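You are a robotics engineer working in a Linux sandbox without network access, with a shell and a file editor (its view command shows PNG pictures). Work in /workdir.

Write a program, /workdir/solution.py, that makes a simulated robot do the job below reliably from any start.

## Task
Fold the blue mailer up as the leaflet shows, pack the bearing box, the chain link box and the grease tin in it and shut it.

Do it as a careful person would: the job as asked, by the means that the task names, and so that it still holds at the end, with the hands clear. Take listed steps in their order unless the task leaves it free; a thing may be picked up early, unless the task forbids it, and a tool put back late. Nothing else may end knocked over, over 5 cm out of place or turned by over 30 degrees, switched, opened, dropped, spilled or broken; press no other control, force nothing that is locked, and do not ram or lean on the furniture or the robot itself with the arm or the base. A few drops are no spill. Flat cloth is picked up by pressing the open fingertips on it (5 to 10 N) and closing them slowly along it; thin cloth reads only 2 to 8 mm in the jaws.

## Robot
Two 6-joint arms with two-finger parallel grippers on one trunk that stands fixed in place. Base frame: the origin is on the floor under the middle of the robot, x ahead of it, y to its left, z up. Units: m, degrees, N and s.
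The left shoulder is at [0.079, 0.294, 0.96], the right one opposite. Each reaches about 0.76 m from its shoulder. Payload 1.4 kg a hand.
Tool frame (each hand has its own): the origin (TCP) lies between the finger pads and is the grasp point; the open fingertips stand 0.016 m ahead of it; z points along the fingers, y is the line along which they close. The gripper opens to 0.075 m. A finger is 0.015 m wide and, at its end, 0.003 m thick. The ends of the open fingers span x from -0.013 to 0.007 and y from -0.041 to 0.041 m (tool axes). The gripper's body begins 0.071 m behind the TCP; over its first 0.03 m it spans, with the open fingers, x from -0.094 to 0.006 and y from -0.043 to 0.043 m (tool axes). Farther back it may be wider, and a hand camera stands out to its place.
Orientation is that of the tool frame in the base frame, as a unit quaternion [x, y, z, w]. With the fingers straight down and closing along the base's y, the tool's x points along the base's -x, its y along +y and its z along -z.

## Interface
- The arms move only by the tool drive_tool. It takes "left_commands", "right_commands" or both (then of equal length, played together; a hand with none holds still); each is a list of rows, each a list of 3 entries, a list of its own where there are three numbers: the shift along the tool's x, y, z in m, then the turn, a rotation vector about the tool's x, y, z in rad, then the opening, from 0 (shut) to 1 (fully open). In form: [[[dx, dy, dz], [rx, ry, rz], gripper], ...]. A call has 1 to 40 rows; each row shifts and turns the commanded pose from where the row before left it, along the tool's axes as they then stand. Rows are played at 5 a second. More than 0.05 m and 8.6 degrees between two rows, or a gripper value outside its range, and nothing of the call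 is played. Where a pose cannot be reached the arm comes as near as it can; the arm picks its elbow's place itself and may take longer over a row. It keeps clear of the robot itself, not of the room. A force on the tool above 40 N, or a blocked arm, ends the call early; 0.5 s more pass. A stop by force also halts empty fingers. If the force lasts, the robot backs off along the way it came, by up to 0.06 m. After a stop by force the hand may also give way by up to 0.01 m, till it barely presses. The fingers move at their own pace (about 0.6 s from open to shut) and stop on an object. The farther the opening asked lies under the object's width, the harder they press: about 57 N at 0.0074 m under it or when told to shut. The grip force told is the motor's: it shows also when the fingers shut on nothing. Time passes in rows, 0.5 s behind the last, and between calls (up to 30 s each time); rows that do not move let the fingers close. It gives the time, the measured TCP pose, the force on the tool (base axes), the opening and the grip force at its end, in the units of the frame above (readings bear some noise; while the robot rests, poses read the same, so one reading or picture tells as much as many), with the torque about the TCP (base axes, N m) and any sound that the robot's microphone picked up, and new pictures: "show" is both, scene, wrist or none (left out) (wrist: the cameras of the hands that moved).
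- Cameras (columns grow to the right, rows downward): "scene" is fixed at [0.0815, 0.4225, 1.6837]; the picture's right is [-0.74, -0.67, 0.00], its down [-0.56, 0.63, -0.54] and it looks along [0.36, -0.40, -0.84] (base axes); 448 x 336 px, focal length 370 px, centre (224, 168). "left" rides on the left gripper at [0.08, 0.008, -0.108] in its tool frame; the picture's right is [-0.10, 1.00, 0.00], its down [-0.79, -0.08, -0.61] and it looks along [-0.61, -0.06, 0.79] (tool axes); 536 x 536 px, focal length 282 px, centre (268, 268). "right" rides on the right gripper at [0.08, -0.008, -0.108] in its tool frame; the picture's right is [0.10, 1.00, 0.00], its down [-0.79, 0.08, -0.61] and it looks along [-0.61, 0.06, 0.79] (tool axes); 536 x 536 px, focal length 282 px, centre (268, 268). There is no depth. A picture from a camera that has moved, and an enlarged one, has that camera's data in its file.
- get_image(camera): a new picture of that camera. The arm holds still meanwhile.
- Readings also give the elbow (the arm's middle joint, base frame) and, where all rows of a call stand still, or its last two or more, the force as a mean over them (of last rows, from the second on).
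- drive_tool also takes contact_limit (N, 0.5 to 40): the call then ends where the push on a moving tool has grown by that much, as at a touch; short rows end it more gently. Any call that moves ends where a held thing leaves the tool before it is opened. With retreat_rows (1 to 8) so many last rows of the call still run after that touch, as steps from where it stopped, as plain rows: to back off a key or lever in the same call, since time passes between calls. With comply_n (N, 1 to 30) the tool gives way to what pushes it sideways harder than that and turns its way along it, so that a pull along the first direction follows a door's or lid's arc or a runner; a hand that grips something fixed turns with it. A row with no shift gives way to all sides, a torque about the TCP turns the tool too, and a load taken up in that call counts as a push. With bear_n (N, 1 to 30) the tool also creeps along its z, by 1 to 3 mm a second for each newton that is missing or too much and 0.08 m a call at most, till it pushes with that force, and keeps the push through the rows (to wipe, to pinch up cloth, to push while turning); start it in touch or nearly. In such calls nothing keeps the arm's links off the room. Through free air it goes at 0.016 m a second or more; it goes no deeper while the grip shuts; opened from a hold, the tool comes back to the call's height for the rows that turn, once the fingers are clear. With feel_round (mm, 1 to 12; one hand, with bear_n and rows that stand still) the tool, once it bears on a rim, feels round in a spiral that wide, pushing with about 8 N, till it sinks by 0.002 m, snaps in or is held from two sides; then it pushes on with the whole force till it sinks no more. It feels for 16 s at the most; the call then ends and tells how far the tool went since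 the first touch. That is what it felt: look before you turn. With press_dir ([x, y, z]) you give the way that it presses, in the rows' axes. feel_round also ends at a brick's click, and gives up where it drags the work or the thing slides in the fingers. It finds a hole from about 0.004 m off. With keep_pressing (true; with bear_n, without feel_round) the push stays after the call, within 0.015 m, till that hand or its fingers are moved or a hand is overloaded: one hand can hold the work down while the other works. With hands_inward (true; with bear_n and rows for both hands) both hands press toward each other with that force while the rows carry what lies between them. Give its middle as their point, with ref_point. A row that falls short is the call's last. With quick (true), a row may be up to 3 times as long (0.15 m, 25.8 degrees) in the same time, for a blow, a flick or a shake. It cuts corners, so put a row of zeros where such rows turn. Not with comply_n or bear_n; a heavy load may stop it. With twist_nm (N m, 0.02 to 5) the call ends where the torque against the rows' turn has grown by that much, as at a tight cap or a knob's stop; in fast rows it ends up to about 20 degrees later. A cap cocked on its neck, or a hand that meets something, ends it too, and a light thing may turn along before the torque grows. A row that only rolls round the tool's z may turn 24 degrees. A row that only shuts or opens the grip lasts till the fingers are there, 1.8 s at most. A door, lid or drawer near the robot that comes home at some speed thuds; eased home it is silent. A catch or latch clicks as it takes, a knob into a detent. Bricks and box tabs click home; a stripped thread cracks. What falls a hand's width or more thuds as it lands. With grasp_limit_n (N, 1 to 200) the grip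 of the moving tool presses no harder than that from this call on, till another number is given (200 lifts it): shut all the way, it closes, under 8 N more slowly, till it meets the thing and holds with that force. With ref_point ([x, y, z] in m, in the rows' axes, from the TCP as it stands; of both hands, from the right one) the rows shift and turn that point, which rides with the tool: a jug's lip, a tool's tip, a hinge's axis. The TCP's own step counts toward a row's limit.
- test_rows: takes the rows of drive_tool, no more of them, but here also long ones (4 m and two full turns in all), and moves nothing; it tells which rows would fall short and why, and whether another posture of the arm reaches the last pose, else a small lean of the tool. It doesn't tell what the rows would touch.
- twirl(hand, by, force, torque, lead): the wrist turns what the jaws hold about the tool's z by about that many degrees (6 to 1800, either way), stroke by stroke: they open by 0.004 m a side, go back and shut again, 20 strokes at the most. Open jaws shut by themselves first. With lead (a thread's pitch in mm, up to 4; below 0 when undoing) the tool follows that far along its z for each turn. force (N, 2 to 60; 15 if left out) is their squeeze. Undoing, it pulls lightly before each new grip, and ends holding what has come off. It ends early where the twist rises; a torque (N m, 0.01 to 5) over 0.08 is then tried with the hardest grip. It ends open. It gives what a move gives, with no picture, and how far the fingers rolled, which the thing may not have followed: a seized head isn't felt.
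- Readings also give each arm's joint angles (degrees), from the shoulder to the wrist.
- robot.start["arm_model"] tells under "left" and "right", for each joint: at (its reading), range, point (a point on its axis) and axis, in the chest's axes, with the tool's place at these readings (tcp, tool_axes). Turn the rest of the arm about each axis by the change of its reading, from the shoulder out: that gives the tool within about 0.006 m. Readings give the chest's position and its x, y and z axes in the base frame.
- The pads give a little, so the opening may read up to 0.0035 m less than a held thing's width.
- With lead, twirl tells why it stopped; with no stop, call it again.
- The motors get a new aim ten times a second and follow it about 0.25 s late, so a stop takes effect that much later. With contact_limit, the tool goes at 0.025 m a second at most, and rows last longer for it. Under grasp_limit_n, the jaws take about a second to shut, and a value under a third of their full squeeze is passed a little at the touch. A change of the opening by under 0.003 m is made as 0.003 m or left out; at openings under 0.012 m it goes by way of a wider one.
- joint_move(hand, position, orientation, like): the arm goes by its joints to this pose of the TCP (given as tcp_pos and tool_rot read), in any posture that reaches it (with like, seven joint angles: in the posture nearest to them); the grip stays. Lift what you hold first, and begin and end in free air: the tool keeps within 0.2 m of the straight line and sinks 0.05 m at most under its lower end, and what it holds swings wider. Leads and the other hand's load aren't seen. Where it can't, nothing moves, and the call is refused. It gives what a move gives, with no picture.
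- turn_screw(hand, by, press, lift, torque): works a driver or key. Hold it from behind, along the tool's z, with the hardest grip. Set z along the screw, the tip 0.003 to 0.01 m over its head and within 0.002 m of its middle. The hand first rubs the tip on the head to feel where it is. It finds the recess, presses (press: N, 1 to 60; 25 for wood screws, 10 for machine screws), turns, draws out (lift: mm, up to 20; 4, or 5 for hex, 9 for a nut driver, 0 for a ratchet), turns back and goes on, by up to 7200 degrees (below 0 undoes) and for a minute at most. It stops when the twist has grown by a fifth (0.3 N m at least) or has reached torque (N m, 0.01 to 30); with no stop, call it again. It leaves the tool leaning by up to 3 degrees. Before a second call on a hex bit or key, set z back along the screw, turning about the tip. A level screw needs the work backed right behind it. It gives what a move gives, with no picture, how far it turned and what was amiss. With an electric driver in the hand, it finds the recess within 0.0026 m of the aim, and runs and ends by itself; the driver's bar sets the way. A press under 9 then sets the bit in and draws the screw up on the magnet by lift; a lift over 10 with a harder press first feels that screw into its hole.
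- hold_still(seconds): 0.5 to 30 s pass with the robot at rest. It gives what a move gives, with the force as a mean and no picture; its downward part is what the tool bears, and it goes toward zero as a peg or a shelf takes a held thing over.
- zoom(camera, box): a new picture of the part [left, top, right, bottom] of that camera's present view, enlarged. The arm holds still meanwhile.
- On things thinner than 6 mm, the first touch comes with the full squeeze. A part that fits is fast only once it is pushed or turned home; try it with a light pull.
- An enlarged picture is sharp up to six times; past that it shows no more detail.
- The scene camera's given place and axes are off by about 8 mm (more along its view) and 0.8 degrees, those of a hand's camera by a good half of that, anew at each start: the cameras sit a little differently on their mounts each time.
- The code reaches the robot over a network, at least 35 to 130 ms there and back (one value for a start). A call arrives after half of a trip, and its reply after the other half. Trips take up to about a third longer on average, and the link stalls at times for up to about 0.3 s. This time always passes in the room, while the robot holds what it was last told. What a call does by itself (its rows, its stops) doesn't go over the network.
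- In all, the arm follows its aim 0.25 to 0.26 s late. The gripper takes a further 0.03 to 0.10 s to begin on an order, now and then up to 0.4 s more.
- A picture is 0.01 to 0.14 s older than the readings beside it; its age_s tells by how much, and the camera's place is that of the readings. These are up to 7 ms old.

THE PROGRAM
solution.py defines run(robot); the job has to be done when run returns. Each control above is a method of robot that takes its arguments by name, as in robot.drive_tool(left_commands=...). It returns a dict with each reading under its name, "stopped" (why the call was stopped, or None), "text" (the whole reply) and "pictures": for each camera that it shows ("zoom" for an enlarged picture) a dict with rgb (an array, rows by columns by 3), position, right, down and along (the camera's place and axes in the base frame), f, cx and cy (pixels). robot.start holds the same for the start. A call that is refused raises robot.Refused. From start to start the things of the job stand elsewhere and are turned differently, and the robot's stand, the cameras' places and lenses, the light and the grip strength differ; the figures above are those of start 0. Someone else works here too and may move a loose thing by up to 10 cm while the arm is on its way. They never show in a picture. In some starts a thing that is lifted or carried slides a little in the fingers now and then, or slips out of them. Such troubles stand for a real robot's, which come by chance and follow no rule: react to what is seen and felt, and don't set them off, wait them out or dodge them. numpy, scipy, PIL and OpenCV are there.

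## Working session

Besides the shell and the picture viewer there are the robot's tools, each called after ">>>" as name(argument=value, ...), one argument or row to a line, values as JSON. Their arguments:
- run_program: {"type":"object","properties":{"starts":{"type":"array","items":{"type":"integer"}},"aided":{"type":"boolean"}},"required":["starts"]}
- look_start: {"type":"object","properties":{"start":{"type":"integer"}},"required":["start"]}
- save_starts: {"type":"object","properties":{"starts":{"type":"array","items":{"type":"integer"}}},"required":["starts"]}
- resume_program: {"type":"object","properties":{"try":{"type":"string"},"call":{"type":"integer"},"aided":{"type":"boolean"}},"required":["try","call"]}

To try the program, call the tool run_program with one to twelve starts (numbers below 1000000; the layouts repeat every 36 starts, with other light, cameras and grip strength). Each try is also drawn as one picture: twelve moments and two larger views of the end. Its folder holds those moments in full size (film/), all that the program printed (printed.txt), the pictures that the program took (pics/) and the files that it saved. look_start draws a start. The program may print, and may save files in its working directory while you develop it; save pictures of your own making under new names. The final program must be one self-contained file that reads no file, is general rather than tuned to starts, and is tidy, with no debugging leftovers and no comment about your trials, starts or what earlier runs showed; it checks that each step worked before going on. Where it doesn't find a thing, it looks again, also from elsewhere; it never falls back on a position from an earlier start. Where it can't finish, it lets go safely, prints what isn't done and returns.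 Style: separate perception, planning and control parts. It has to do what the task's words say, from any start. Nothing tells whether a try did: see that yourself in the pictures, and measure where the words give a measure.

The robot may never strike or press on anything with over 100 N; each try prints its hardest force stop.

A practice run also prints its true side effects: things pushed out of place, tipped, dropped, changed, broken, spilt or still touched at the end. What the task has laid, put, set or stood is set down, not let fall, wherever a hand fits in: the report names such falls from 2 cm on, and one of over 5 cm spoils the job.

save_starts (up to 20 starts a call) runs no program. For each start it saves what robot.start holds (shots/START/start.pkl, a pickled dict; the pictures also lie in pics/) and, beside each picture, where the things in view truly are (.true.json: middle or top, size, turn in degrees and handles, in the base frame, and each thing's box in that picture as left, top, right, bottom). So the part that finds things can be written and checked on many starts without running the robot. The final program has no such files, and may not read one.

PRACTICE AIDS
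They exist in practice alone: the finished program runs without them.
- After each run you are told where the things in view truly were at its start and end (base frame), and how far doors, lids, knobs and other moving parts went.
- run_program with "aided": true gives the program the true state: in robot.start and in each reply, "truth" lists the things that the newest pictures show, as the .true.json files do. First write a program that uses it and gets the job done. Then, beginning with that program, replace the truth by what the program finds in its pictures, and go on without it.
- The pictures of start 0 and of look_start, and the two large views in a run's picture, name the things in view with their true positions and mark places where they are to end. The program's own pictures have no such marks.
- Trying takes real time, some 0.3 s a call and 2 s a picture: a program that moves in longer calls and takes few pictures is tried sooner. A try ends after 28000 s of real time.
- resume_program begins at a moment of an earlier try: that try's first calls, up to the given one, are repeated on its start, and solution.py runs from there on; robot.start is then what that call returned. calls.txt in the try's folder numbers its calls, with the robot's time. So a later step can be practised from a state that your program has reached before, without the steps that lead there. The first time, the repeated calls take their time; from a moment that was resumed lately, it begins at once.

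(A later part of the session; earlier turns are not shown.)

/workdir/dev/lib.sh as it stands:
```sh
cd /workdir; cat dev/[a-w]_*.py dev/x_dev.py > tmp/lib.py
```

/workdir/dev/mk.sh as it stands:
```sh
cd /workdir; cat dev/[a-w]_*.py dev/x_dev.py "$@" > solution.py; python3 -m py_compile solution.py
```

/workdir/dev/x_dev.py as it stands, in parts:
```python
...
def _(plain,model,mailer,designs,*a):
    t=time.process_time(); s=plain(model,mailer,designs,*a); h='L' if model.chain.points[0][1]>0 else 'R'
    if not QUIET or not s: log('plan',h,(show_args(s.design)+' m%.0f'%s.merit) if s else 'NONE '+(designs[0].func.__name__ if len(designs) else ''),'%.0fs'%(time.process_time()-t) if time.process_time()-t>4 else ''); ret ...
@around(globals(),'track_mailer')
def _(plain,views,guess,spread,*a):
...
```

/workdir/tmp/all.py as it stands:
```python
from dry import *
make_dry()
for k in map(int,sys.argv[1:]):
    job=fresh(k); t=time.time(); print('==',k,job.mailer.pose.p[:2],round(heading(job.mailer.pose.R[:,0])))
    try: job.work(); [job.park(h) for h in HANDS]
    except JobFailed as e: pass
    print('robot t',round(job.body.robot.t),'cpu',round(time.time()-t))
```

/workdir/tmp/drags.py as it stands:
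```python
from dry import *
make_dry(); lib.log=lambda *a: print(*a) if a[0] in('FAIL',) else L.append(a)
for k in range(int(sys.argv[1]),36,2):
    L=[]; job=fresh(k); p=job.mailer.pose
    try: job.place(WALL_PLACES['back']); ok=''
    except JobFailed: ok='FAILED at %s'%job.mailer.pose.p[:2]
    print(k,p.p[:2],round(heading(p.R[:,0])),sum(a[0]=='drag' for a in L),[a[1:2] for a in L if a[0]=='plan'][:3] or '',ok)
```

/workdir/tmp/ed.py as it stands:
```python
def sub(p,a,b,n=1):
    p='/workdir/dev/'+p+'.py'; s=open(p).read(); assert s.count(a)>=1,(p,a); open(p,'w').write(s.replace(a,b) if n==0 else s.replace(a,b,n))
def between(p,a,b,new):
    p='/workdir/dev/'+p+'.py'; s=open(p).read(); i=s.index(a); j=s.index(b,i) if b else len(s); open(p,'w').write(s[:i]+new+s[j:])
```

```bash
cd /workdir/tmp; python3 - <<'EOF'
from ed import *
sub('x_dev',"if time.process_time()-t>4 else ''); return s","if time.process_time()-t>4 else '')\n    return s")
EOF
sh ../dev/lib.sh; (python3 drags.py 0 > a1.txt 2>&1 & python3 drags.py 1 > a2.txt 2>&1; wait); cat a1.txt a2.txt | grep -v ' 1  $' | cut -c1-150
```

```text
18 [0.422 0.224] -33 2  
24 [0.378 0.203] -31 2  
21 [0.303 0.277] -33 2  
```

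```bash
cd /workdir/tmp; (timeout 560 python3 all.py 3 > a1.txt 2>&1 &  timeout 560 python3 all.py 4 > a2.txt 2>&1; wait); grep -h -B3 -A1 'FAIL\|Error' a1.txt a2.txt | cut -c1-170; grep -h '==\|robot t\|BODY' a1.txt a2.txt; cd ..; sh dev/mk.sh; cp tmp/lib.py tmp/lib_bg.py
```

```text
== 3 [0.465 0.179] 19
robot t 965 cpu 84
== 4 [0.403 0.069] 25
robot t 912 cpu 63
```

```bash
cd /workdir/tmp; nohup python3 all.py 13 14 15 16 17 18 19 20 21 22 23 24 > bg1.txt 2>&1 &
cd /workdir/tmp; nohup python3 all.py 25 26 27 28 29 30 31 32 33 34 35 0 > bg2.txt 2>&1 &
sleep 2; echo started
```

```text
started
```

>>> run_program(
  starts=[1,2,3,5,6,7,9,13,18,20,21,25],
  aided=true,
)

```text
start 1: the program ran to its end; ended at 1963 s after 762 calls; force stops 1, the hardest at 51 N; side effects: none; picture: runs/080_start1/film.png
truly, at the start (base frame, m): blue mailer middle [0.384, 0.147, 0.741], turned -64.0 degrees; bearing box middle [0.428, -0.185, 0.752], turned -17.0 degrees; blue mailer inside top [0.388, 0.149, 0.743], turned -64.0 degrees; chain link box middle [0.401, -0.254, 0.752], turned -24.0 degrees; grease tin middle [0.375, -0.321, 0.753], turned -21.0 degrees; blue mailer front wall middle [0.306, 0.108, 0.741], turned to 0.0 degrees (shut 90.0, open 0.0); blue mailer left front ear middle [0.256, 0.212, 0.741], turned to -0.0 degrees (shut 90.0, open 0.0); blue mailer right front ear middle [0.357, 0.006, 0.741], turned to -0.0 degrees (shut 90.0, open 0.0); blue mailer left outer wall middle [0.33, 0.259, 0.741], turned to -0.0 degrees (shut 90.0, open 0.0); blue mailer right outer wall middle [0.439, 0.035, 0.741], turned to -0.0 degrees (shut 90.0, open 0.0); blue mailer back wall middle [0.464, 0.186, 0.741], turned to -0.0 degrees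 (shut 90.0, open 0.0); blue mailer left wall top middle [0.314, 0.291, 0.741], turned to 0.0 degrees (shut 90.0, open 0.0); blue mailer right wall top middle [0.455, 0.003, 0.741], turned to 0.0 degrees (shut 90.0, open 0.0); spares tray middle [0.401, -0.254, 0.745], turned -21.0 degrees; blue mailer left back ear middle [0.412, 0.288, 0.741], turned to 0.0 degrees (shut 90.0, open 0.0); blue mailer right back ear middle [0.513, 0.082, 0.741], turned to 0.0 degrees (shut 90.0, open 0.0)
truly, at the end (base frame, m): blue mailer middle [0.368, 0.234, 0.741], turned -87.0 degrees; bearing box middle [0.428, -0.185, 0.752], turned -17.0 degrees; blue mailer inside top [0.372, 0.234, 0.743], turned -87.0 degrees; chain link box middle [0.401, -0.254, 0.752], turned -24.0 degrees; grease tin middle [0.375, -0.321, 0.753], turned -21.0 degrees; blue mailer left inner wall middle [0.358, 0.392, 0.808], turned to 6.4 degrees (shut 90.0, open 0.0); blue mailer left front ear middle [0.308, 0.333, 0.778], turned to 59.0 degrees (shut 90.0, open 0.0); blue mailer left wall top middle [0.359, 0.383, 0.776], turned to 39.2 degrees (shut 90.0, open 0.0); blue mailer left lid wing middle [0.457, 0.345, 0.853], turned to -0.0 degrees (shut 90.0, open 0.0); blue mailer left outer wall middle [0.36, 0.354, 0.757], turned to 29.2 degrees (shut 90.0, open 0.0); blue mailer left back ear middle [0.406, 0.334, 0.778], turned to 72.1 degrees (shut 90.0, open 0.0); blue mailer tuck flap middle [0.492, 0.241, 0.93], turned to -0.0 degrees (shut 90.0, open 0.0); blue mailer lid middle [0.464, 0.24, 0.853], turned to -0.3 degrees (shut 90.0, open 0.0); blue mailer front wall middle [0.295, 0.229, 0.768], turned to 59.4 degrees (shut 90.0, open 0.0); spares tray middle [0.401, -0.254, 0.745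], turned -21.0 degrees; blue mailer back wall middle [0.435, 0.238, 0.771], turned to 70.4 degrees (shut 90.0, open 0.0)
truly, parts that move: blue mailer front wall turns from 90 (shut) to 0 (open) degrees: 0 at the start, 0 to 141.6 on the way, 59.4 at the end; blue mailer left front ear turns from 90 (shut) to 0 (open) degrees: -0 at the start, -24.4 to 144 on the way, 59 at the end; blue mailer right front ear turns from 90 (shut) to 0 (open) degrees: -0 at the start, -7.2 to 147.2 on the way, 67.5 at the end; blue mailer left outer wall turns from 90 (shut) to 0 (open) degrees: -0 at the start, -1.9 to 65.1 on the way, 29.2 at the end; blue mailer right outer wall turns from 90 (shut) to 0 (open) degrees: -0 at the start, -2.5 to 90.8 on the way, 31.7 at the end; blue mailer back wall turns from 90 (shut) to 0 (open) degrees: -0 at the start, -0 to 91.4 on the way, 70.4 at the end; blue mailer left wall top turns from 90 (shut) to 0 (open) degrees: 0 at the start, -0.6 to 77.2 on the way, 39.2 at the end; blue mailer right wall top turns from 90 (shut) to 0 (open) degrees: 0 at the start, -0.2 to 61 on the way, 33.8 at the end
Stopped: the left hand has no room to work.
Not done: roll in the right side wall
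Not done: roll in the left side wall
Not done: pack the spares
Not done: bend the lid's right wing
Not done: bend the lid's left wing
Not done: bend the tuck flap
Not done: shut the lid

start 2: the program ran to its end; ended at 1387 s after 524 calls; force stops 2, the hardest at 40 N; side effects: none; picture: runs/080_start2/film.png
truly, at the start (base frame, m): blue mailer middle [0.441, 0.263, 0.741], turned -69.0 degrees; bearing box middle [0.427, -0.133, 0.752], turned 98.0 degrees; blue mailer inside top [0.445, 0.264, 0.743], turned -69.0 degrees; chain link box middle [0.501, -0.128, 0.752], turned 91.0 degrees; grease tin middle [0.573, -0.123, 0.753], turned 94.0 degrees; blue mailer front wall middle [0.359, 0.232, 0.741], turned to 0.0 degrees (shut 90.0, open 0.0); blue mailer right front ear middle [0.401, 0.125, 0.741], turned to -0.0 degrees (shut 90.0, open 0.0); blue mailer left front ear middle [0.32, 0.34, 0.741], turned to -0.0 degrees (shut 90.0, open 0.0); blue mailer right outer wall middle [0.485, 0.146, 0.741], turned to -0.0 degrees (shut 90.0, open 0.0); blue mailer left outer wall middle [0.398, 0.38, 0.741], turned to -0.0 degrees (shut 90.0, open 0.0); blue mailer right wall top middle [0.498, 0.113, 0.741], turned to 0.0 degrees (shut 90.0, open 0.0); blue mailer left wall top middle [0.385, 0.413, 0.741], turned to 0.0 degrees (shut 90.0, open 0.0); blue mailer back wall middle [0.524, 0.294, 0.741], turned to -0.0 degrees (shut 90.0, open 0.0); blue mailer right inner wall middle [0.51, 0.081, 0.741], turned to 0.0 degrees (shut 90.0, open 0.0); blue mailer left inner wall middle [0.373, 0.445, 0.741], turned to 0.0 degrees (shut 90.0, open 0.0); blue mailer right back ear middle [0.563, 0.186, 0.741], turned to 0.0 degrees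 (shut 90.0, open 0.0)
truly, at the end (base frame, m): blue mailer middle [0.323, 0.217, 0.742], turned -99.0 degrees; bearing box middle [0.427, -0.133, 0.752], turned 98.0 degrees; blue mailer inside top [0.327, 0.216, 0.743], turned -99.0 degrees; chain link box middle [0.501, -0.128, 0.752], turned 91.0 degrees; grease tin middle [0.573, -0.123, 0.753], turned 94.0 degrees; blue mailer left front ear middle [0.29, 0.321, 0.779], turned to 71.4 degrees (shut 90.0, open 0.0); blue mailer left inner wall middle [0.351, 0.4, 0.766], turned to 3.6 degrees (shut 90.0, open 0.0); blue mailer left lid wing middle [0.44, 0.305, 0.851], turned to 0.0 degrees (shut 90.0, open 0.0); blue mailer left wall top middle [0.347, 0.374, 0.744], turned to 37.4 degrees (shut 90.0, open 0.0); blue mailer left back ear middle [0.383, 0.306, 0.778], turned to 71.3 degrees (shut 90.0, open 0.0); blue mailer left outer wall middle [0.342, 0.34, 0.742], turned to -0.0 degrees (shut 90.0, open 0.0); blue mailer tuck flap middle [0.455, 0.196, 0.927], turned to -0.0 degrees (shut 90.0, open 0.0); blue mailer front wall middle [0.254, 0.227, 0.77], turned to 64.3 degrees (shut 90.0, open 0.0); blue mailer lid middle [0.423, 0.201, 0.851], turned to -0.5 degrees (shut 90.0, open 0.0); blue mailer back wall middle [0.391, 0.206, 0.771], turned to 67.8 degrees (shut 90.0, open 0.0); blue mailer right front ear middle [0.261, 0.128, 0.779], turned to 72.7 degrees (shut 90.0, open 0.0)
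truly, parts that move: blue mailer front wall turns from 90 (shut) to 0 (open) degrees: 0 at the start, -0.9 to 140.1 on the way, 64.3 at the end; blue mailer right front ear turns from 90 (shut) to 0 (open) degrees: -0 at the start, -5.2 to 143.3 on the way, 72.7 at the end; blue mailer left front ear turns from 90 (shut) to 0 (open) degrees: -0 at the start, -25.2 to 139.7 on the way, 71.4 at the end; blue mailer right outer wall turns from 90 (shut) to 0 (open) degrees: -0 at the start, -4.6 to 83.8 on the way, 31.9 at the end; blue mailer left outer wall turns from 90 (shut) to 0 (open) degrees: -0 at the start, -1.8 to 3.9 on the way, -0 at the end; blue mailer right wall top turns from 90 (shut) to 0 (open) degrees: 0 at the start, -0.2 to 40.2 on the way, 17 at the end; blue mailer left wall top turns from 90 (shut) to 0 (open) degrees: 0 at the start, -0.1 to 75.2 on the way, 37.4 at the end; blue mailer back wall turns from 90 (shut) to 0 (open) degrees: -0 at the start, -0 to 131.2 on the way, 67.8 at the end
Stopped: the outer_left wall would not rise.
Not done: raise the left side wall
Not done: roll in the right side wall
Not done: roll in the left side wall
Not done: pack the spares
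Not done: bend the lid's right wing
Not done: bend the lid's left wing
Not done: bend the tuck flap
Not done: shut the lid

start 3: the program ran to its end; ended at 1397 s after 503 calls; force stops 0; side effects: none; picture: runs/080_start3/film.png
truly, at the start (base frame, m): blue mailer middle [0.465, 0.179, 0.741], turned -71.0 degrees; bearing box middle [0.524, -0.175, 0.752], turned -86.0 degrees; blue mailer inside top [0.469, 0.181, 0.743], turned -71.0 degrees; chain link box middle [0.45, -0.175, 0.752], turned -93.0 degrees; grease tin middle [0.378, -0.175, 0.753], turned -90.0 degrees; blue mailer front wall middle [0.382, 0.151, 0.741], turned to 0.0 degrees (shut 90.0, open 0.0); blue mailer left front ear middle [0.346, 0.26, 0.741], turned to -0.0 degrees (shut 90.0, open 0.0); blue mailer left outer wall middle [0.425, 0.298, 0.741], turned to -0.0 degrees (shut 90.0, open 0.0); blue mailer left wall top middle [0.413, 0.331, 0.741], turned to 0.0 degrees (shut 90.0, open 0.0); blue mailer right front ear middle [0.42, 0.043, 0.741], turned to -0.0 degrees (shut 90.0, open 0.0); blue mailer left inner wall middle [0.402, 0.363, 0.741], turned to 0.0 degrees (shut 90.0, open 0.0); blue mailer back wall middle [0.548, 0.208, 0.741], turned to -0.0 degrees (shut 90.0, open 0.0); blue mailer left back ear middle [0.51, 0.316, 0.741], turned to 0.0 degrees (shut 90.0, open 0.0); blue mailer right outer wall middle [0.505, 0.061, 0.741], turned to -0.0 degrees (shut 90.0, open 0.0); blue mailer right wall top middle [0.517, 0.028, 0.741], turned to 0.0 degrees (shut 90.0, open 0.0); blue mailer right back ear middle [0.584, 0.099, 0.741], turned to 0.0 degrees (shut 90.0, open 0.0)
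truly, at the end (base frame, m): blue mailer middle [0.364, 0.223, 0.741], turned -92.0 degrees; bearing box middle [0.524, -0.175, 0.752], turned -86.0 degrees; chain link box middle [0.45, -0.175, 0.752], turned -93.0 degrees; grease tin middle [0.378, -0.175, 0.753], turned -90.0 degrees; blue mailer left front ear middle [0.319, 0.322, 0.779], turned to 72.8 degrees (shut 90.0, open 0.0); blue mailer left inner wall middle [0.371, 0.407, 0.768], turned to 5.7 degrees (shut 90.0, open 0.0); blue mailer left lid wing middle [0.466, 0.325, 0.852], turned to 0.0 degrees (shut 90.0, open 0.0); blue mailer left wall top middle [0.37, 0.382, 0.744], turned to 39.2 degrees (shut 90.0, open 0.0); blue mailer left back ear middle [0.413, 0.32, 0.778], turned to 70.4 degrees (shut 90.0, open 0.0); blue mailer left outer wall middle [0.369, 0.348, 0.742], turned to 0.0 degrees (shut 90.0, open 0.0); blue mailer front wall middle [0.294, 0.226, 0.769], turned to 63.6 degrees (shut 90.0, open 0.0); blue mailer tuck flap middle [0.49, 0.219, 0.93], turned to -0.0 degrees (shut 90.0, open 0.0); blue mailer lid middle [0.462, 0.22, 0.852], turned to -0.1 degrees (shut 90.0, open 0.0); blue mailer back wall middle [0.432, 0.221, 0.771], turned to 69.8 degrees (shut 90.0, open 0.0); blue mailer right front ear middle [0.313, 0.129, 0.779], turned to 75.3 degrees (shut 90.0, open 0.0); blue mailer right lid wing middle [0.458, 0.115, 0.853], turned to 0.1 degrees (shut 90.0, open 0.0)
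truly, parts that move: blue mailer front wall turns from 90 (shut) to 0 (open) degrees: 0 at the start, 0 to 140.2 on the way, 63.6 at the end; blue mailer left front ear turns from 90 (shut) to 0 (open) degrees: -0 at the start, -25.6 to 143 on the way, 72.8 at the end; blue mailer left outer wall turns from 90 (shut) to 0 (open) degrees: -0 at the start, -1 to 0.6 on the way, 0 at the end; blue mailer left wall top turns from 90 (shut) to 0 (open) degrees: 0 at the start, -0.4 to 71.3 on the way, 39.2 at the end; blue mailer right front ear turns from 90 (shut) to 0 (open) degrees: -0 at the start, -5.5 to 146.7 on the way, 75.3 at the end; blue mailer left inner wall turns from 90 (shut) to 0 (open) degrees: 0 at the start, -0.4 to 20.2 on the way, 5.7 at the end; blue mailer back wall turns from 90 (shut) to 0 (open) degrees: -0 at the start, -0 to 91.3 on the way, 69.8 at the end; blue mailer left back ear turns from 90 (shut) to 0 (open) degrees: 0 at the start, -27.9 to 138.5 on the way, 70.4 at the end
Stopped: stopped in row 2 (right hand): the arm was blocked (hand on something outside); the commanded pose is now the measured one.
Not done: raise the left side wall
Not done: roll in the right side wall
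Not done: roll in the left side wall
Not done: pack the spares
Not done: bend the lid's right wing
Not done: bend the lid's left wing
Not done: bend the tuck flap
Not done: shut the lid

start 5: the program ran to its end; ended at 1807 s after 607 calls; force stops 0; side effects: none; picture: runs/080_start5/film.png
truly, at the start (base frame, m): blue mailer middle [0.345, 0.087, 0.741], turned -83.0 degrees; bearing box middle [0.467, -0.253, 0.752], turned -83.0 degrees; blue mailer inside top [0.349, 0.088, 0.743], turned -83.0 degrees; chain link box middle [0.393, -0.256, 0.752], turned -90.0 degrees; grease tin middle [0.321, -0.259, 0.753], turned -87.0 degrees; blue mailer front wall middle [0.258, 0.076, 0.741], turned to 0.0 degrees (shut 90.0, open 0.0); blue mailer right front ear middle [0.274, -0.038, 0.741], turned to -0.0 degrees (shut 90.0, open 0.0); blue mailer right outer wall middle [0.361, -0.037, 0.741], turned to -0.0 degrees (shut 90.0, open 0.0); spares tray middle [0.393, -0.256, 0.745], turned -87.0 degrees; blue mailer left front ear middle [0.245, 0.191, 0.741], turned to -0.0 degrees (shut 90.0, open 0.0); blue mailer right wall top middle [0.365, -0.072, 0.741], turned to 0.0 degrees (shut 90.0, open 0.0); blue mailer back wall middle [0.433, 0.098, 0.741], turned to -0.0 degrees (shut 90.0, open 0.0); blue mailer left outer wall middle [0.33, 0.211, 0.741], turned to -0.0 degrees (shut 90.0, open 0.0); blue mailer right inner wall middle [0.369, -0.106, 0.741], turned to 0.0 degrees (shut 90.0, open 0.0); blue mailer right back ear middle [0.446, -0.016, 0.741], turned to 0.0 degrees (shut 90.0, open 0.0); blue mailer left wall top middle [0.326, 0.246, 0.741], turned to 0.0 degrees (shut 90.0, open 0.0)
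truly, at the end (base frame, m): blue mailer middle [0.337, 0.245, 0.742], turned -90.0 degrees; bearing box middle [0.467, -0.253, 0.752], turned -83.0 degrees; blue mailer inside top [0.341, 0.245, 0.743], turned -90.0 degrees; chain link box middle [0.393, -0.256, 0.752], turned -90.0 degrees; grease tin middle [0.321, -0.259, 0.753], turned -87.0 degrees; blue mailer left front ear middle [0.286, 0.345, 0.779], turned to 67.6 degrees (shut 90.0, open 0.0); blue mailer left lid wing middle [0.438, 0.35, 0.851], turned to -0.0 degrees (shut 90.0, open 0.0); blue mailer left back ear middle [0.383, 0.343, 0.778], turned to 71.3 degrees (shut 90.0, open 0.0); blue mailer left inner wall middle [0.338, 0.439, 0.742], turned to 0.0 degrees (shut 90.0, open 0.0); blue mailer left outer wall middle [0.338, 0.37, 0.742], turned to 0.0 degrees (shut 90.0, open 0.0); blue mailer tuck flap middle [0.469, 0.245, 0.928], turned to -0.0 degrees (shut 90.0, open 0.0); blue mailer lid middle [0.437, 0.245, 0.851], turned to -0.4 degrees (shut 90.0, open 0.0); blue mailer front wall middle [0.265, 0.246, 0.769], turned to 60.6 degrees (shut 90.0, open 0.0); blue mailer back wall middle [0.405, 0.245, 0.771], turned to 68.4 degrees (shut 90.0, open 0.0); spares tray middle [0.393, -0.256, 0.745], turned -87.0 degrees; blue mailer right front ear middle [0.286, 0.149, 0.78], turned to 74.9 degrees (shut 90.0, open 0.0)
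truly, parts that move: blue mailer front wall turns from 90 (shut) to 0 (open) degrees: 0 at the start, 0 to 140.6 on the way, 60.6 at the end; blue mailer right front ear turns from 90 (shut) to 0 (open) degrees: -0 at the start, -5.9 to 146.1 on the way, 74.9 at the end; blue mailer right outer wall turns from 90 (shut) to 0 (open) degrees: -0 at the start, -3.3 to 1.4 on the way, -0 at the end; blue mailer left front ear turns from 90 (shut) to 0 (open) degrees: -0 at the start, -25 to 144.9 on the way, 67.6 at the end; blue mailer right wall top turns from 90 (shut) to 0 (open) degrees: 0 at the start, -0.2 to 73.7 on the way, 39.8 at the end; blue mailer back wall turns from 90 (shut) to 0 (open) degrees: -0 at the start, -0 to 87.5 on the way, 68.4 at the end; blue mailer left outer wall turns from 90 (shut) to 0 (open) degrees: -0 at the start, -0 to 0.9 on the way, 0 at the end; blue mailer right inner wall turns from 90 (shut) to 0 (open) degrees: 0 at the start, 0 to 18.7 on the way, 5.5 at the end
Stopped: the outer_right wall would not rise.
Not done: raise the right side wall
Not done: raise the left side wall
Not done: roll in the right side wall
Not done: roll in the left side wall
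Not done: pack the spares
Not done: bend the lid's right wing
Not done: bend the lid's left wing
Not done: bend the tuck flap
Not done: shut the lid

start 6: the program ran to its end; ended at 1147 s after 444 calls; force stops 0; side effects: none; picture: runs/080_start6/film.png
truly, at the start (base frame, m): blue mailer middle [0.473, 0.274, 0.741], turned -62.0 degrees; bearing box middle [0.553, -0.098, 0.752], turned -95.0 degrees; blue mailer inside top [0.477, 0.276, 0.743], turned -62.0 degrees; chain link box middle [0.48, -0.086, 0.752], turned -102.0 degrees; grease tin middle [0.409, -0.074, 0.753], turned -99.0 degrees; blue mailer front wall middle [0.396, 0.232, 0.741], turned to 0.0 degrees (shut 90.0, open 0.0); blue mailer left front ear middle [0.343, 0.334, 0.741], turned to -0.0 degrees (shut 90.0, open 0.0); blue mailer right front ear middle [0.452, 0.132, 0.741], turned to -0.0 degrees (shut 90.0, open 0.0); blue mailer left outer wall middle [0.414, 0.384, 0.741], turned to -0.0 degrees (shut 90.0, open 0.0); blue mailer left wall top middle [0.398, 0.415, 0.741], turned to 0.0 degrees (shut 90.0, open 0.0); blue mailer left inner wall middle [0.381, 0.445, 0.741], turned to 0.0 degrees (shut 90.0, open 0.0); blue mailer right outer wall middle [0.533, 0.164, 0.741], turned to -0.0 degrees (shut 90.0, open 0.0); blue mailer back wall middle [0.551, 0.316, 0.741], turned to -0.0 degrees (shut 90.0, open 0.0); blue mailer left back ear middle [0.495, 0.416, 0.741], turned to 0.0 degrees (shut 90.0, open 0.0); blue mailer right wall top middle [0.549, 0.133, 0.741], turned to 0.0 degrees (shut 90.0, open 0.0); blue mailer right inner wall middle [0.566, 0.103, 0.741], turned to 0.0 degrees (shut 90.0, open 0.0)
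truly, at the end (base frame, m): blue mailer middle [0.38, 0.227, 0.796], turned -88.0 degrees; bearing box middle [0.552, -0.099, 0.752], turned -95.0 degrees; blue mailer inside top [0.383, 0.228, 0.792], turned -88.0 degrees; chain link box middle [0.479, -0.088, 0.752], turned -102.0 degrees; grease tin middle [0.408, -0.077, 0.753], turned -99.0 degrees; blue mailer left front ear middle [0.399, 0.326, 0.847], turned to 71.7 degrees (shut 90.0, open 0.0); blue mailer left wall top middle [0.389, 0.385, 0.8], turned to 34.9 degrees (shut 90.0, open 0.0); blue mailer left inner wall middle [0.414, 0.407, 0.808], turned to 6.7 degrees (shut 90.0, open 0.0); blue mailer left outer wall middle [0.381, 0.352, 0.798], turned to 11.7 degrees (shut 90.0, open 0.0); blue mailer front wall middle [0.391, 0.228, 0.867], turned to 73.0 degrees (shut 90.0, open 0.0); blue mailer left back ear middle [0.422, 0.333, 0.762], turned to 56.8 degrees (shut 90.0, open 0.0); blue mailer right front ear middle [0.407, 0.132, 0.846], turned to 73.7 degrees (shut 90.0, open 0.0); blue mailer left lid wing middle [0.51, 0.338, 0.742], turned to -0.0 degrees (shut 90.0, open 0.0); blue mailer back wall middle [0.427, 0.229, 0.741], turned to 73.9 degrees (shut 90.0, open 0.0); blue mailer right outer wall middle [0.408, 0.115, 0.803], turned to 50.3 degrees (shut 90.0, open 0.0); blue mailer right inner wall middle [0.454, 0.122, 0.816], turned to 64.3 degrees (shut 90.0, open 0.0)
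truly, parts that move: blue mailer front wall turns from 90 (shut) to 0 (open) degrees: 0 at the start, 0 to 139.6 on the way, 73 at the end; blue mailer left front ear turns from 90 (shut) to 0 (open) degrees: -0 at the start, -24.5 to 139.6 on the way, 71.7 at the end; blue mailer right front ear turns from 90 (shut) to 0 (open) degrees: -0 at the start, -4.5 to 143.7 on the way, 73.7 at the end; blue mailer left outer wall turns from 90 (shut) to 0 (open) degrees: -0 at the start, -0.1 to 70.9 on the way, 11.7 at the end; blue mailer left wall top turns from 90 (shut) to 0 (open) degrees: 0 at the start, -0.1 to 72.6 on the way, 34.9 at the end; blue mailer left inner wall turns from 90 (shut) to 0 (open) degrees: 0 at the start, -0.1 to 21.6 on the way, 6.7 at the end; blue mailer right outer wall turns from 90 (shut) to 0 (open) degrees: -0 at the start, -2.8 to 93.2 on the way, 50.3 at the end; blue mailer back wall turns from 90 (shut) to 0 (open) degrees: -0 at the start, -0 to 86.8 on the way, 73.9 at the end
Stopped: the mailer has moved.
Not done: roll in the right side wall
Not done: roll in the left side wall
Not done: pack the spares
Not done: bend the lid's right wing
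Not done: bend the lid's left wing
Not done: bend the tuck flap
Not done: shut the lid

start 7: the program ran to its end; ended at 1533 s after 572 calls; force stops 0; side effects: none; picture: runs/080_start7/film.png
truly, at the start (base frame, m): blue mailer middle [0.441, 0.249, 0.741], turned -84.0 degrees; bearing box middle [0.414, -0.063, 0.752], turned 6.0 degrees; blue mailer inside top [0.445, 0.249, 0.743], turned -84.0 degrees; chain link box middle [0.417, -0.137, 0.752], turned -1.0 degrees; grease tin middle [0.419, -0.209, 0.753], turned 2.0 degrees; blue mailer front wall middle [0.354, 0.239, 0.741], turned to 0.0 degrees (shut 90.0, open 0.0); blue mailer right front ear middle [0.367, 0.125, 0.741], turned to -0.0 degrees (shut 90.0, open 0.0); blue mailer right outer wall middle [0.455, 0.124, 0.741], turned to -0.0 degrees (shut 90.0, open 0.0); blue mailer right wall top middle [0.458, 0.09, 0.741], turned to 0.0 degrees (shut 90.0, open 0.0); blue mailer left front ear middle [0.342, 0.354, 0.741], turned to -0.0 degrees (shut 90.0, open 0.0); blue mailer right inner wall middle [0.462, 0.056, 0.741], turned to 0.0 degrees (shut 90.0, open 0.0); blue mailer back wall middle [0.529, 0.258, 0.741], turned to -0.0 degrees (shut 90.0, open 0.0); blue mailer right back ear middle [0.54, 0.144, 0.741], turned to 0.0 degrees (shut 90.0, open 0.0); blue mailer left outer wall middle [0.427, 0.373, 0.741], turned to -0.0 degrees (shut 90.0, open 0.0); blue mailer left wall top middle [0.424, 0.408, 0.741], turned to 0.0 degrees (shut 90.0, open 0.0); blue mailer left back ear middle [0.515, 0.372, 0.741], turned to 0.0 degrees (shut 90.0, open 0.0)
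truly, at the end (base frame, m): blue mailer middle [0.332, 0.175, 0.742], turned -90.0 degrees; bearing box middle [0.414, -0.063, 0.752], turned 6.0 degrees; chain link box middle [0.417, -0.137, 0.752], turned -1.0 degrees; grease tin middle [0.419, -0.209, 0.753], turned 2.0 degrees; blue mailer left inner wall middle [0.332, 0.36, 0.766], turned to 4.8 degrees (shut 90.0, open 0.0); blue mailer left lid wing middle [0.433, 0.28, 0.851], turned to -0.0 degrees (shut 90.0, open 0.0); blue mailer left front ear middle [0.285, 0.272, 0.779], turned to 72.7 degrees (shut 90.0, open 0.0); blue mailer left wall top middle [0.332, 0.334, 0.744], turned to 36.9 degrees (shut 90.0, open 0.0); blue mailer left back ear middle [0.378, 0.273, 0.778], turned to 70.6 degrees (shut 90.0, open 0.0); blue mailer left outer wall middle [0.332, 0.3, 0.742], turned to -0.0 degrees (shut 90.0, open 0.0); blue mailer tuck flap middle [0.464, 0.175, 0.928], turned to -0.0 degrees (shut 90.0, open 0.0); blue mailer lid middle [0.433, 0.175, 0.851], turned to -0.3 degrees (shut 90.0, open 0.0); blue mailer front wall middle [0.263, 0.175, 0.77], turned to 65.4 degrees (shut 90.0, open 0.0); blue mailer back wall middle [0.4, 0.175, 0.771], turned to 68.3 degrees (shut 90.0, open 0.0); blue mailer right front ear middle [0.285, 0.077, 0.779], turned to 71.2 degrees (shut 90.0, open 0.0); drum leaflet middle [0.624, -0.67, 0.953], turned -90.0 degrees
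truly, parts that move: blue mailer front wall turns from 90 (shut) to 0 (open) degrees: 0 at the start, 0 to 140.4 on the way, 65.4 at the end; blue mailer right front ear turns from 90 (shut) to 0 (open) degrees: -0 at the start, -5.7 to 139.5 on the way, 71.2 at the end; blue mailer right outer wall turns from 90 (shut) to 0 (open) degrees: -0 at the start, -3.6 to 73.8 on the way, 31.9 at the end; blue mailer right wall top turns from 90 (shut) to 0 (open) degrees: 0 at the start, -0.2 to 29.7 on the way, 11.8 at the end; blue mailer left front ear turns from 90 (shut) to 0 (open) degrees: -0 at the start, -24.5 to 142.9 on the way, 72.7 at the end; blue mailer right inner wall turns from 90 (shut) to 0 (open) degrees: 0 at the start, -0.1 to 63.8 on the way, 32.3 at the end; blue mailer back wall turns from 90 (shut) to 0 (open) degrees: -0 at the start, -0 to 87.1 on the way, 68.3 at the end; blue mailer right back ear turns from 90 (shut) to 0 (open) degrees: 0 at the start, -24.7 to 140.9 on the way, 71.9 at the end
Stopped: the outer_left wall would not rise.
Not done: raise the left side wall
Not done: roll in the right side wall
Not done: roll in the left side wall
Not done: pack the spares
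Not done: bend the lid's right wing
Not done: bend the lid's left wing
Not done: bend the tuck flap
Not done: shut the lid

start 9: the program ran to its end; ended at 1263 s after 426 calls; force stops 0; side effects: none; picture: runs/080_start9/film.png
truly, at the start (base frame, m): blue mailer middle [0.46, 0.157, 0.741], turned -76.0 degrees; bearing box middle [0.447, -0.235, 0.752], turned -28.0 degrees; blue mailer inside top [0.464, 0.158, 0.743], turned -76.0 degrees; chain link box middle [0.408, -0.298, 0.752], turned -35.0 degrees; grease tin middle [0.37, -0.359, 0.753], turned -32.0 degrees; blue mailer front wall middle [0.375, 0.136, 0.741], turned to 0.0 degrees (shut 90.0, open 0.0); blue mailer right front ear middle [0.403, 0.025, 0.741], turned to -0.0 degrees (shut 90.0, open 0.0); blue mailer left front ear middle [0.349, 0.248, 0.741], turned to -0.0 degrees (shut 90.0, open 0.0); blue mailer right outer wall middle [0.489, 0.035, 0.741], turned to -0.0 degrees (shut 90.0, open 0.0); spares tray middle [0.408, -0.298, 0.745], turned -32.0 degrees; blue mailer right wall top middle [0.498, 0.002, 0.741], turned to 0.0 degrees (shut 90.0, open 0.0); blue mailer right inner wall middle [0.506, -0.032, 0.741], turned to 0.0 degrees (shut 90.0, open 0.0); blue mailer left outer wall middle [0.431, 0.278, 0.741], turned to -0.0 degrees (shut 90.0, open 0.0); blue mailer left wall top middle [0.423, 0.312, 0.741], turned to 0.0 degrees (shut 90.0, open 0.0); blue mailer back wall middle [0.546, 0.178, 0.741], turned to -0.0 degrees (shut 90.0, open 0.0); blue mailer right back ear middle [0.571, 0.066, 0.741], turned to 0.0 degrees (shut 90.0, open 0.0)
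truly, at the end (base frame, m): blue mailer middle [0.278, 0.238, 0.795], turned -71.0 degrees; bearing box middle [0.447, -0.235, 0.752], turned -28.0 degrees; chain link box middle [0.408, -0.298, 0.752], turned -35.0 degrees; grease tin middle [0.37, -0.359, 0.753], turned -32.0 degrees; blue mailer left front ear middle [0.261, 0.341, 0.852], turned to 59.5 degrees (shut 90.0, open 0.0); blue mailer left inner wall middle [0.288, 0.408, 0.818], turned to 7.5 degrees (shut 90.0, open 0.0); blue mailer left wall top middle [0.262, 0.389, 0.807], turned to 35.2 degrees (shut 90.0, open 0.0); blue mailer left outer wall middle [0.253, 0.356, 0.8], turned to 32.8 degrees (shut 90.0, open 0.0); blue mailer front wall middle [0.282, 0.239, 0.869], turned to 68.0 degrees (shut 90.0, open 0.0); blue mailer left back ear middle [0.29, 0.352, 0.763], turned to 58.2 degrees (shut 90.0, open 0.0); blue mailer left lid wing middle [0.372, 0.383, 0.742], turned to 0.8 degrees (shut 90.0, open 0.0); blue mailer back wall middle [0.326, 0.255, 0.741], turned to 70.4 degrees (shut 90.0, open 0.0); spares tray middle [0.408, -0.298, 0.745], turned -32.0 degrees; blue mailer lid middle [0.407, 0.284, 0.742], turned to 0.0 degrees (shut 90.0, open 0.0); blue mailer right inner wall middle [0.383, 0.16, 0.821], turned to 58.7 degrees (shut 90.0, open 0.0); blue mailer right outer wall middle [0.338, 0.14, 0.803], turned to 53.1 degrees (shut 90.0, open 0.0)
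truly, parts that move: blue mailer front wall turns from 90 (shut) to 0 (open) degrees: 0 at the start, 0 to 141.1 on the way, 68 at the end; blue mailer right front ear turns from 90 (shut) to 0 (open) degrees: -0 at the start, -6.6 to 142.2 on the way, 73.4 at the end; blue mailer left front ear turns from 90 (shut) to 0 (open) degrees: -0 at the start, -25.4 to 145.2 on the way, 59.5 at the end; blue mailer right outer wall turns from 90 (shut) to 0 (open) degrees: -0 at the start, -2.3 to 92.6 on the way, 53.1 at the end; blue mailer right wall top turns from 90 (shut) to 0 (open) degrees: 0 at the start, -0.2 to 84.8 on the way, 27.3 at the end; blue mailer right inner wall turns from 90 (shut) to 0 (open) degrees: 0 at the start, -0.1 to 100.2 on the way, 58.7 at the end; blue mailer left outer wall turns from 90 (shut) to 0 (open) degrees: -0 at the start, -0.5 to 73.6 on the way, 32.8 at the end; blue mailer left wall top turns from 90 (shut) to 0 (open) degrees: 0 at the start, -0.3 to 68.8 on the way, 35.2 at the end
Stopped: the mailer is not to be seen.
Not done: roll in the right side wall
Not done: roll in the left side wall
Not done: pack the spares
Not done: bend the lid's right wing
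Not done: bend the lid's left wing
Not done: bend the tuck flap
Not done: shut the lid

start 13: the program ran to its end; ended at 1545 s after 534 calls; force stops 1, the hardest at 125 N; side effects: none; picture: runs/080_start13/film.png
truly, at the start (base frame, m): blue mailer middle [0.456, 0.28, 0.741], turned -110.0 degrees; bearing box middle [0.411, -0.231, 0.752], turned 179.0 degrees; blue mailer inside top [0.46, 0.279, 0.743], turned -110.0 degrees; chain link box middle [0.418, -0.157, 0.752], turned 172.0 degrees; grease tin middle [0.424, -0.085, 0.753], turned 175.0 degrees; blue mailer right front ear middle [0.335, 0.202, 0.741], turned to -0.0 degrees (shut 90.0, open 0.0); blue mailer right outer wall middle [0.413, 0.163, 0.741], turned to -0.0 degrees (shut 90.0, open 0.0); blue mailer front wall middle [0.373, 0.311, 0.741], turned to 0.0 degrees (shut 90.0, open 0.0); blue mailer right wall top middle [0.401, 0.13, 0.741], turned to 0.0 degrees (shut 90.0, open 0.0); blue mailer right inner wall middle [0.389, 0.098, 0.741], turned to 0.0 degrees (shut 90.0, open 0.0); blue mailer right back ear middle [0.497, 0.142, 0.741], turned to 0.0 degrees (shut 90.0, open 0.0); blue mailer back wall middle [0.539, 0.25, 0.741], turned to -0.0 degrees (shut 90.0, open 0.0); blue mailer left front ear middle [0.414, 0.418, 0.741], turned to -0.0 degrees (shut 90.0, open 0.0); blue mailer left outer wall middle [0.499, 0.398, 0.741], turned to -0.0 degrees (shut 90.0, open 0.0); blue mailer right lid wing middle [0.583, 0.121, 0.741], turned to 0.0 degrees (shut 90.0, open 0.0); blue mailer left wall top middle [0.511, 0.43, 0.741], turned to 0.0 degrees (shut 90.0, open 0.0)
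truly, at the end (base frame, m): blue mailer middle [0.328, 0.243, 0.741], turned -92.0 degrees; bearing box middle [0.411, -0.231, 0.752], turned 179.0 degrees; chain link box middle [0.418, -0.157, 0.752], turned 172.0 degrees; grease tin middle [0.424, -0.085, 0.753], turned 175.0 degrees; blue mailer left front ear middle [0.283, 0.342, 0.779], turned to 71.4 degrees (shut 90.0, open 0.0); blue mailer left lid wing middle [0.433, 0.344, 0.851], turned to 0.0 degrees (shut 90.0, open 0.0); blue mailer left inner wall middle [0.336, 0.437, 0.742], turned to 0.1 degrees (shut 90.0, open 0.0); blue mailer left back ear middle [0.378, 0.339, 0.778], turned to 72.1 degrees (shut 90.0, open 0.0); blue mailer left outer wall middle [0.333, 0.368, 0.742], turned to 0.0 degrees (shut 90.0, open 0.0); blue mailer tuck flap middle [0.46, 0.238, 0.928], turned to -0.0 degrees (shut 90.0, open 0.0); blue mailer lid middle [0.429, 0.239, 0.851], turned to -0.3 degrees (shut 90.0, open 0.0); blue mailer front wall middle [0.258, 0.245, 0.769], turned to 63.3 degrees (shut 90.0, open 0.0); blue mailer back wall middle [0.397, 0.24, 0.771], turned to 68.3 degrees (shut 90.0, open 0.0); blue mailer right lid wing middle [0.425, 0.134, 0.851], turned to -0.1 degrees (shut 90.0, open 0.0); spares tray middle [0.418, -0.157, 0.745], turned 175.0 degrees; blue mailer right outer wall middle [0.324, 0.118, 0.741], turned to -0.0 degrees (shut 90.0, open 0.0)
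truly, parts that move: blue mailer right front ear turns from 90 (shut) to 0 (open) degrees: -0 at the start, -5.6 to 144.2 on the way, 73.7 at the end; blue mailer right outer wall turns from 90 (shut) to 0 (open) degrees: -0 at the start, -2.4 to 1.7 on the way, -0 at the end; blue mailer front wall turns from 90 (shut) to 0 (open) degrees: 0 at the start, -0.1 to 140.4 on the way, 63.3 at the end; blue mailer right wall top turns from 90 (shut) to 0 (open) degrees: 0 at the start, -0.2 to 72.2 on the way, 38.6 at the end; blue mailer right inner wall turns from 90 (shut) to 0 (open) degrees: 0 at the start, 0 to 18.6 on the way, 5.6 at the end; blue mailer right back ear turns from 90 (shut) to 0 (open) degrees: 0 at the start, -25.1 to 139.6 on the way, 71.2 at the end; blue mailer back wall turns from 90 (shut) to 0 (open) degrees: -0 at the start, -0 to 130.9 on the way, 68.3 at the end; blue mailer left front ear turns from 90 (shut) to 0 (open) degrees: -0 at the start, -25.5 to 139.8 on the way, 71.4 at the end
Stopped: the outer_right wall would not rise.
Not done: raise the right side wall
Not done: raise the left side wall
Not done: roll in the right side wall
Not done: roll in the left side wall
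Not done: pack the spares
Not done: bend the lid's right wing
Not done: bend the lid's left wing
Not done: bend the tuck flap
Not done: shut the lid

start 18: the program ran to its end; ended at 1403 s after 515 calls; force stops 0; side effects: none; picture: runs/080_start18/film.png
truly, at the start (base frame, m): blue mailer middle [0.422, 0.224, 0.741], turned -123.0 degrees; bearing box middle [0.397, -0.154, 0.752], turned -6.0 degrees; blue mailer inside top [0.425, 0.222, 0.743], turned -123.0 degrees; chain link box middle [0.384, -0.227, 0.752], turned -13.0 degrees; grease tin middle [0.372, -0.298, 0.753], turned -10.0 degrees; blue mailer right wall top middle [0.334, 0.091, 0.741], turned to 0.0 degrees (shut 90.0, open 0.0); blue mailer right outer wall middle [0.353, 0.12, 0.741], turned to -0.0 degrees (shut 90.0, open 0.0); blue mailer right inner wall middle [0.315, 0.062, 0.741], turned to 0.0 degrees (shut 90.0, open 0.0); blue mailer right front ear middle [0.286, 0.176, 0.741], turned to -0.0 degrees (shut 90.0, open 0.0); blue mailer right back ear middle [0.431, 0.08, 0.741], turned to 0.0 degrees (shut 90.0, open 0.0); spares tray middle [0.384, -0.227, 0.745], turned -10.0 degrees; blue mailer front wall middle [0.349, 0.273, 0.741], turned to 0.0 degrees (shut 90.0, open 0.0); blue mailer back wall middle [0.495, 0.175, 0.741], turned to -0.0 degrees (shut 90.0, open 0.0); blue mailer right lid wing middle [0.509, 0.04, 0.741], turned to 0.0 degrees (shut 90.0, open 0.0); blue mailer lid middle [0.567, 0.128, 0.741], turned to -0.0 degrees (shut 90.0, open 0.0); blue mailer left front ear middle [0.413, 0.368, 0.741], turned to -0.0 degrees (shut 90.0, open 0.0)
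truly, at the end (base frame, m): blue mailer middle [0.36, 0.232, 0.741], turned -93.0 degrees; bearing box middle [0.397, -0.154, 0.752], turned -6.0 degrees; blue mailer inside top [0.364, 0.232, 0.743], turned -93.0 degrees; chain link box middle [0.384, -0.227, 0.752], turned -13.0 degrees; grease tin middle [0.372, -0.298, 0.753], turned -10.0 degrees; blue mailer left front ear middle [0.316, 0.331, 0.779], turned to 73.6 degrees (shut 90.0, open 0.0); blue mailer left inner wall middle [0.368, 0.416, 0.768], turned to 5.0 degrees (shut 90.0, open 0.0); blue mailer left lid wing middle [0.464, 0.333, 0.852], turned to 0.0 degrees (shut 90.0, open 0.0); blue mailer left wall top middle [0.367, 0.391, 0.744], turned to 39.2 degrees (shut 90.0, open 0.0); blue mailer left back ear middle [0.41, 0.328, 0.778], turned to 70.6 degrees (shut 90.0, open 0.0); blue mailer left outer wall middle [0.365, 0.357, 0.742], turned to 0.1 degrees (shut 90.0, open 0.0); blue mailer tuck flap middle [0.49, 0.226, 0.928], turned to -0.0 degrees (shut 90.0, open 0.0); blue mailer front wall middle [0.29, 0.235, 0.77], turned to 64.6 degrees (shut 90.0, open 0.0); blue mailer lid middle [0.459, 0.228, 0.851], turned to -0.2 degrees (shut 90.0, open 0.0); blue mailer back wall middle [0.428, 0.229, 0.771], turned to 68.6 degrees (shut 90.0, open 0.0); spares tray middle [0.384, -0.227, 0.745], turned -10.0 degrees
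truly, parts that move: blue mailer right wall top turns from 90 (shut) to 0 (open) degrees: 0 at the start, -0.2 to 36.8 on the way, 16.5 at the end; blue mailer right outer wall turns from 90 (shut) to 0 (open) degrees: -0 at the start, -3.1 to 81.6 on the way, 38 at the end; blue mailer right inner wall turns from 90 (shut) to 0 (open) degrees: 0 at the start, 0 to 51.1 on the way, 23.5 at the end; blue mailer right front ear turns from 90 (shut) to 0 (open) degrees: -0 at the start, -5.3 to 141.8 on the way, 72.9 at the end; blue mailer right back ear turns from 90 (shut) to 0 (open) degrees: 0 at the start, -25.1 to 140.5 on the way, 71.7 at the end; blue mailer front wall turns from 90 (shut) to 0 (open) degrees: 0 at the start, 0 to 140.1 on the way, 64.6 at the end; blue mailer back wall turns from 90 (shut) to 0 (open) degrees: -0 at the start, -0 to 87 on the way, 68.6 at the end; blue mailer right lid wing turns from 90 (shut) to 0 (open) degrees: 0 at the start, -0.4 to 0 on the way, -0.3 at the end
Stopped: stopped in row 26 (right hand): the arm was blocked (hand on something outside); the commanded pose is now the measured one.
Not done: raise the left side wall
Not done: roll in the right side wall
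Not done: roll in the left side wall
Not done: pack the spares
Not done: bend the lid's right wing
Not done: bend the lid's left wing
Not done: bend the tuck flap
Not done: shut the lid

start 20: the program ran to its end; ended at 924 s after 382 calls; force stops 0; side effects: none; picture: runs/080_start20/film.png
truly, at the start (base frame, m): blue mailer middle [0.495, 0.094, 0.741], turned -66.0 degrees; bearing box middle [0.513, -0.352, 0.752], turned -165.0 degrees; blue mailer inside top [0.499, 0.096, 0.743], turned -66.0 degrees; chain link box middle [0.499, -0.279, 0.752], turned -172.0 degrees; grease tin middle [0.485, -0.209, 0.753], turned -169.0 degrees; blue mailer front wall middle [0.415, 0.059, 0.741], turned to 0.0 degrees (shut 90.0, open 0.0); blue mailer left front ear middle [0.37, 0.164, 0.741], turned to -0.0 degrees (shut 90.0, open 0.0); blue mailer right front ear middle [0.462, -0.046, 0.741], turned to -0.0 degrees (shut 90.0, open 0.0); blue mailer left outer wall middle [0.445, 0.208, 0.741], turned to -0.0 degrees (shut 90.0, open 0.0); blue mailer left wall top middle [0.431, 0.24, 0.741], turned to 0.0 degrees (shut 90.0, open 0.0); blue mailer left inner wall middle [0.417, 0.272, 0.741], turned to 0.0 degrees (shut 90.0, open 0.0); blue mailer right outer wall middle [0.546, -0.02, 0.741], turned to -0.0 degrees (shut 90.0, open 0.0); blue mailer right wall top middle [0.56, -0.052, 0.741], turned to 0.0 degrees (shut 90.0, open 0.0); blue mailer back wall middle [0.576, 0.129, 0.741], turned to -0.0 degrees (shut 90.0, open 0.0); blue mailer left back ear middle [0.528, 0.234, 0.741], turned to 0.0 degrees (shut 90.0, open 0.0); blue mailer right inner wall middle [0.574, -0.084, 0.741], turned to 0.0 degrees (shut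 90.0, open 0.0)
truly, at the end (base frame, m): blue mailer middle [0.368, 0.232, 0.741], turned -93.0 degrees; bearing box middle [0.513, -0.352, 0.752], turned -165.0 degrees; blue mailer inside top [0.372, 0.232, 0.743], turned -93.0 degrees; chain link box middle [0.499, -0.279, 0.752], turned -172.0 degrees; grease tin middle [0.485, -0.209, 0.753], turned -169.0 degrees; blue mailer left front ear middle [0.326, 0.331, 0.779], turned to 75.8 degrees (shut 90.0, open 0.0); blue mailer left lid wing middle [0.47, 0.332, 0.853], turned to 0.0 degrees (shut 90.0, open 0.0); blue mailer left inner wall middle [0.379, 0.426, 0.742], turned to -0.4 degrees (shut 90.0, open 0.0); blue mailer left wall top middle [0.377, 0.392, 0.742], turned to -0.4 degrees (shut 90.0, open 0.0); blue mailer left back ear middle [0.418, 0.328, 0.778], turned to 70.9 degrees (shut 90.0, open 0.0); blue mailer left outer wall middle [0.375, 0.357, 0.742], turned to 0.4 degrees (shut 90.0, open 0.0); blue mailer tuck flap middle [0.491, 0.225, 0.931], turned to -0.0 degrees (shut 90.0, open 0.0); blue mailer front wall middle [0.298, 0.236, 0.77], turned to 64.3 degrees (shut 90.0, open 0.0); blue mailer lid middle [0.464, 0.227, 0.853], turned to -0.2 degrees (shut 90.0, open 0.0); blue mailer back wall middle [0.435, 0.228, 0.771], turned to 70.7 degrees (shut 90.0, open 0.0); blue mailer right front ear middle [0.315, 0.138, 0.779], turned to 73.7 degrees (shut 90.0, open 0.0)
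truly, parts that move: blue mailer front wall turns from 90 (shut) to 0 (open) degrees: 0 at the start, 0 to 139.5 on the way, 64.3 at the end; blue mailer left front ear turns from 90 (shut) to 0 (open) degrees: -0 at the start, -25.1 to 145.1 on the way, 75.8 at the end; blue mailer right front ear turns from 90 (shut) to 0 (open) degrees: -0 at the start, -4.4 to 144 on the way, 73.7 at the end; blue mailer left outer wall turns from 90 (shut) to 0 (open) degrees: -0 at the start, -0 to 0.8 on the way, 0.4 at the end; blue mailer left wall top turns from 90 (shut) to 0 (open) degrees: 0 at the start, -0.5 to 1 on the way, -0.4 at the end; blue mailer left inner wall turns from 90 (shut) to 0 (open) degrees: 0 at the start, -0.5 to 0.1 on the way, -0.4 at the end; blue mailer right outer wall turns from 90 (shut) to 0 (open) degrees: -0 at the start, -2.4 to 84.4 on the way, 36.7 at the end; blue mailer right wall top turns from 90 (shut) to 0 (open) degrees: 0 at the start, -0.2 to 27.1 on the way, 11.3 at the end
Stopped: stopped in row 8 (right hand): the arm was blocked (hand on something outside); the commanded pose is now the measured one.
Not done: raise the left side wall
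Not done: roll in the right side wall
Not done: roll in the left side wall
Not done: pack the spares
Not done: bend the lid's right wing
Not done: bend the lid's left wing
Not done: bend the tuck flap
Not done: shut the lid

start 21: the program ran to its end; ended at 1783 s after 692 calls; force stops 0; side effects: none; picture: runs/080_start21/film.png
truly, at the start (base frame, m): blue mailer middle [0.303, 0.277, 0.741], turned -123.0 degrees; bearing box middle [0.327, -0.121, 0.752], turned 23.0 degrees; blue mailer inside top [0.306, 0.275, 0.743], turned -123.0 degrees; chain link box middle [0.35, -0.192, 0.752], turned 16.0 degrees; grease tin middle [0.373, -0.26, 0.753], turned 19.0 degrees; blue mailer right outer wall middle [0.235, 0.172, 0.741], turned to -0.0 degrees (shut 90.0, open 0.0); blue mailer right back ear middle [0.313, 0.134, 0.741], turned to 0.0 degrees (shut 90.0, open 0.0); spares tray middle [0.35, -0.192, 0.745], turned 19.0 degrees; blue mailer right wall top middle [0.216, 0.143, 0.741], turned to -0.0 degrees (shut 90.0, open 0.0); blue mailer back wall middle [0.377, 0.23, 0.741], turned to -0.0 degrees (shut 90.0, open 0.0); blue mailer right front ear middle [0.167, 0.228, 0.741], turned to -0.0 degrees (shut 90.0, open 0.0); blue mailer right inner wall middle [0.197, 0.114, 0.741], turned to 0.0 degrees (shut 90.0, open 0.0); blue mailer front wall middle [0.229, 0.325, 0.741], turned to 0.0 degrees (shut 90.0, open 0.0); blue mailer right lid wing middle [0.392, 0.094, 0.741], turned to 0.0 degrees (shut 90.0, open 0.0); blue mailer lid middle [0.449, 0.183, 0.741], turned to -0.0 degrees (shut 90.0, open 0.0); blue mailer left outer wall middle [0.37, 0.382, 0.741], turned to -0.0 degrees (shut 90.0, open 0.0)
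truly, at the end (base frame, m): blue mailer middle [0.364, 0.238, 0.742], turned -97.0 degrees; bearing box middle [0.327, -0.121, 0.752], turned 23.0 degrees; blue mailer inside top [0.368, 0.237, 0.743], turned -97.0 degrees; chain link box middle [0.35, -0.192, 0.752], turned 16.0 degrees; grease tin middle [0.373, -0.26, 0.753], turned 19.0 degrees; blue mailer left front ear middle [0.329, 0.34, 0.779], turned to 72.8 degrees (shut 90.0, open 0.0); blue mailer left lid wing middle [0.476, 0.329, 0.852], turned to 0.0 degrees (shut 90.0, open 0.0); blue mailer left inner wall middle [0.389, 0.429, 0.75], turned to 1.8 degrees (shut 90.0, open 0.0); blue mailer left wall top middle [0.385, 0.396, 0.742], turned to 12.3 degrees (shut 90.0, open 0.0); blue mailer left back ear middle [0.421, 0.329, 0.778], turned to 71.6 degrees (shut 90.0, open 0.0); blue mailer left outer wall middle [0.38, 0.362, 0.742], turned to -0.1 degrees (shut 90.0, open 0.0); spares tray middle [0.35, -0.192, 0.745], turned 19.0 degrees; blue mailer front wall middle [0.294, 0.247, 0.77], turned to 64.0 degrees (shut 90.0, open 0.0); mailer leaflet middle [0.538, -0.173, 0.879], turned -111.0 degrees; blue mailer tuck flap middle [0.492, 0.221, 0.928], turned to -0.0 degrees (shut 90.0, open 0.0); blue mailer lid middle [0.462, 0.225, 0.851], turned to -0.4 degrees (shut 90.0, open 0.0)
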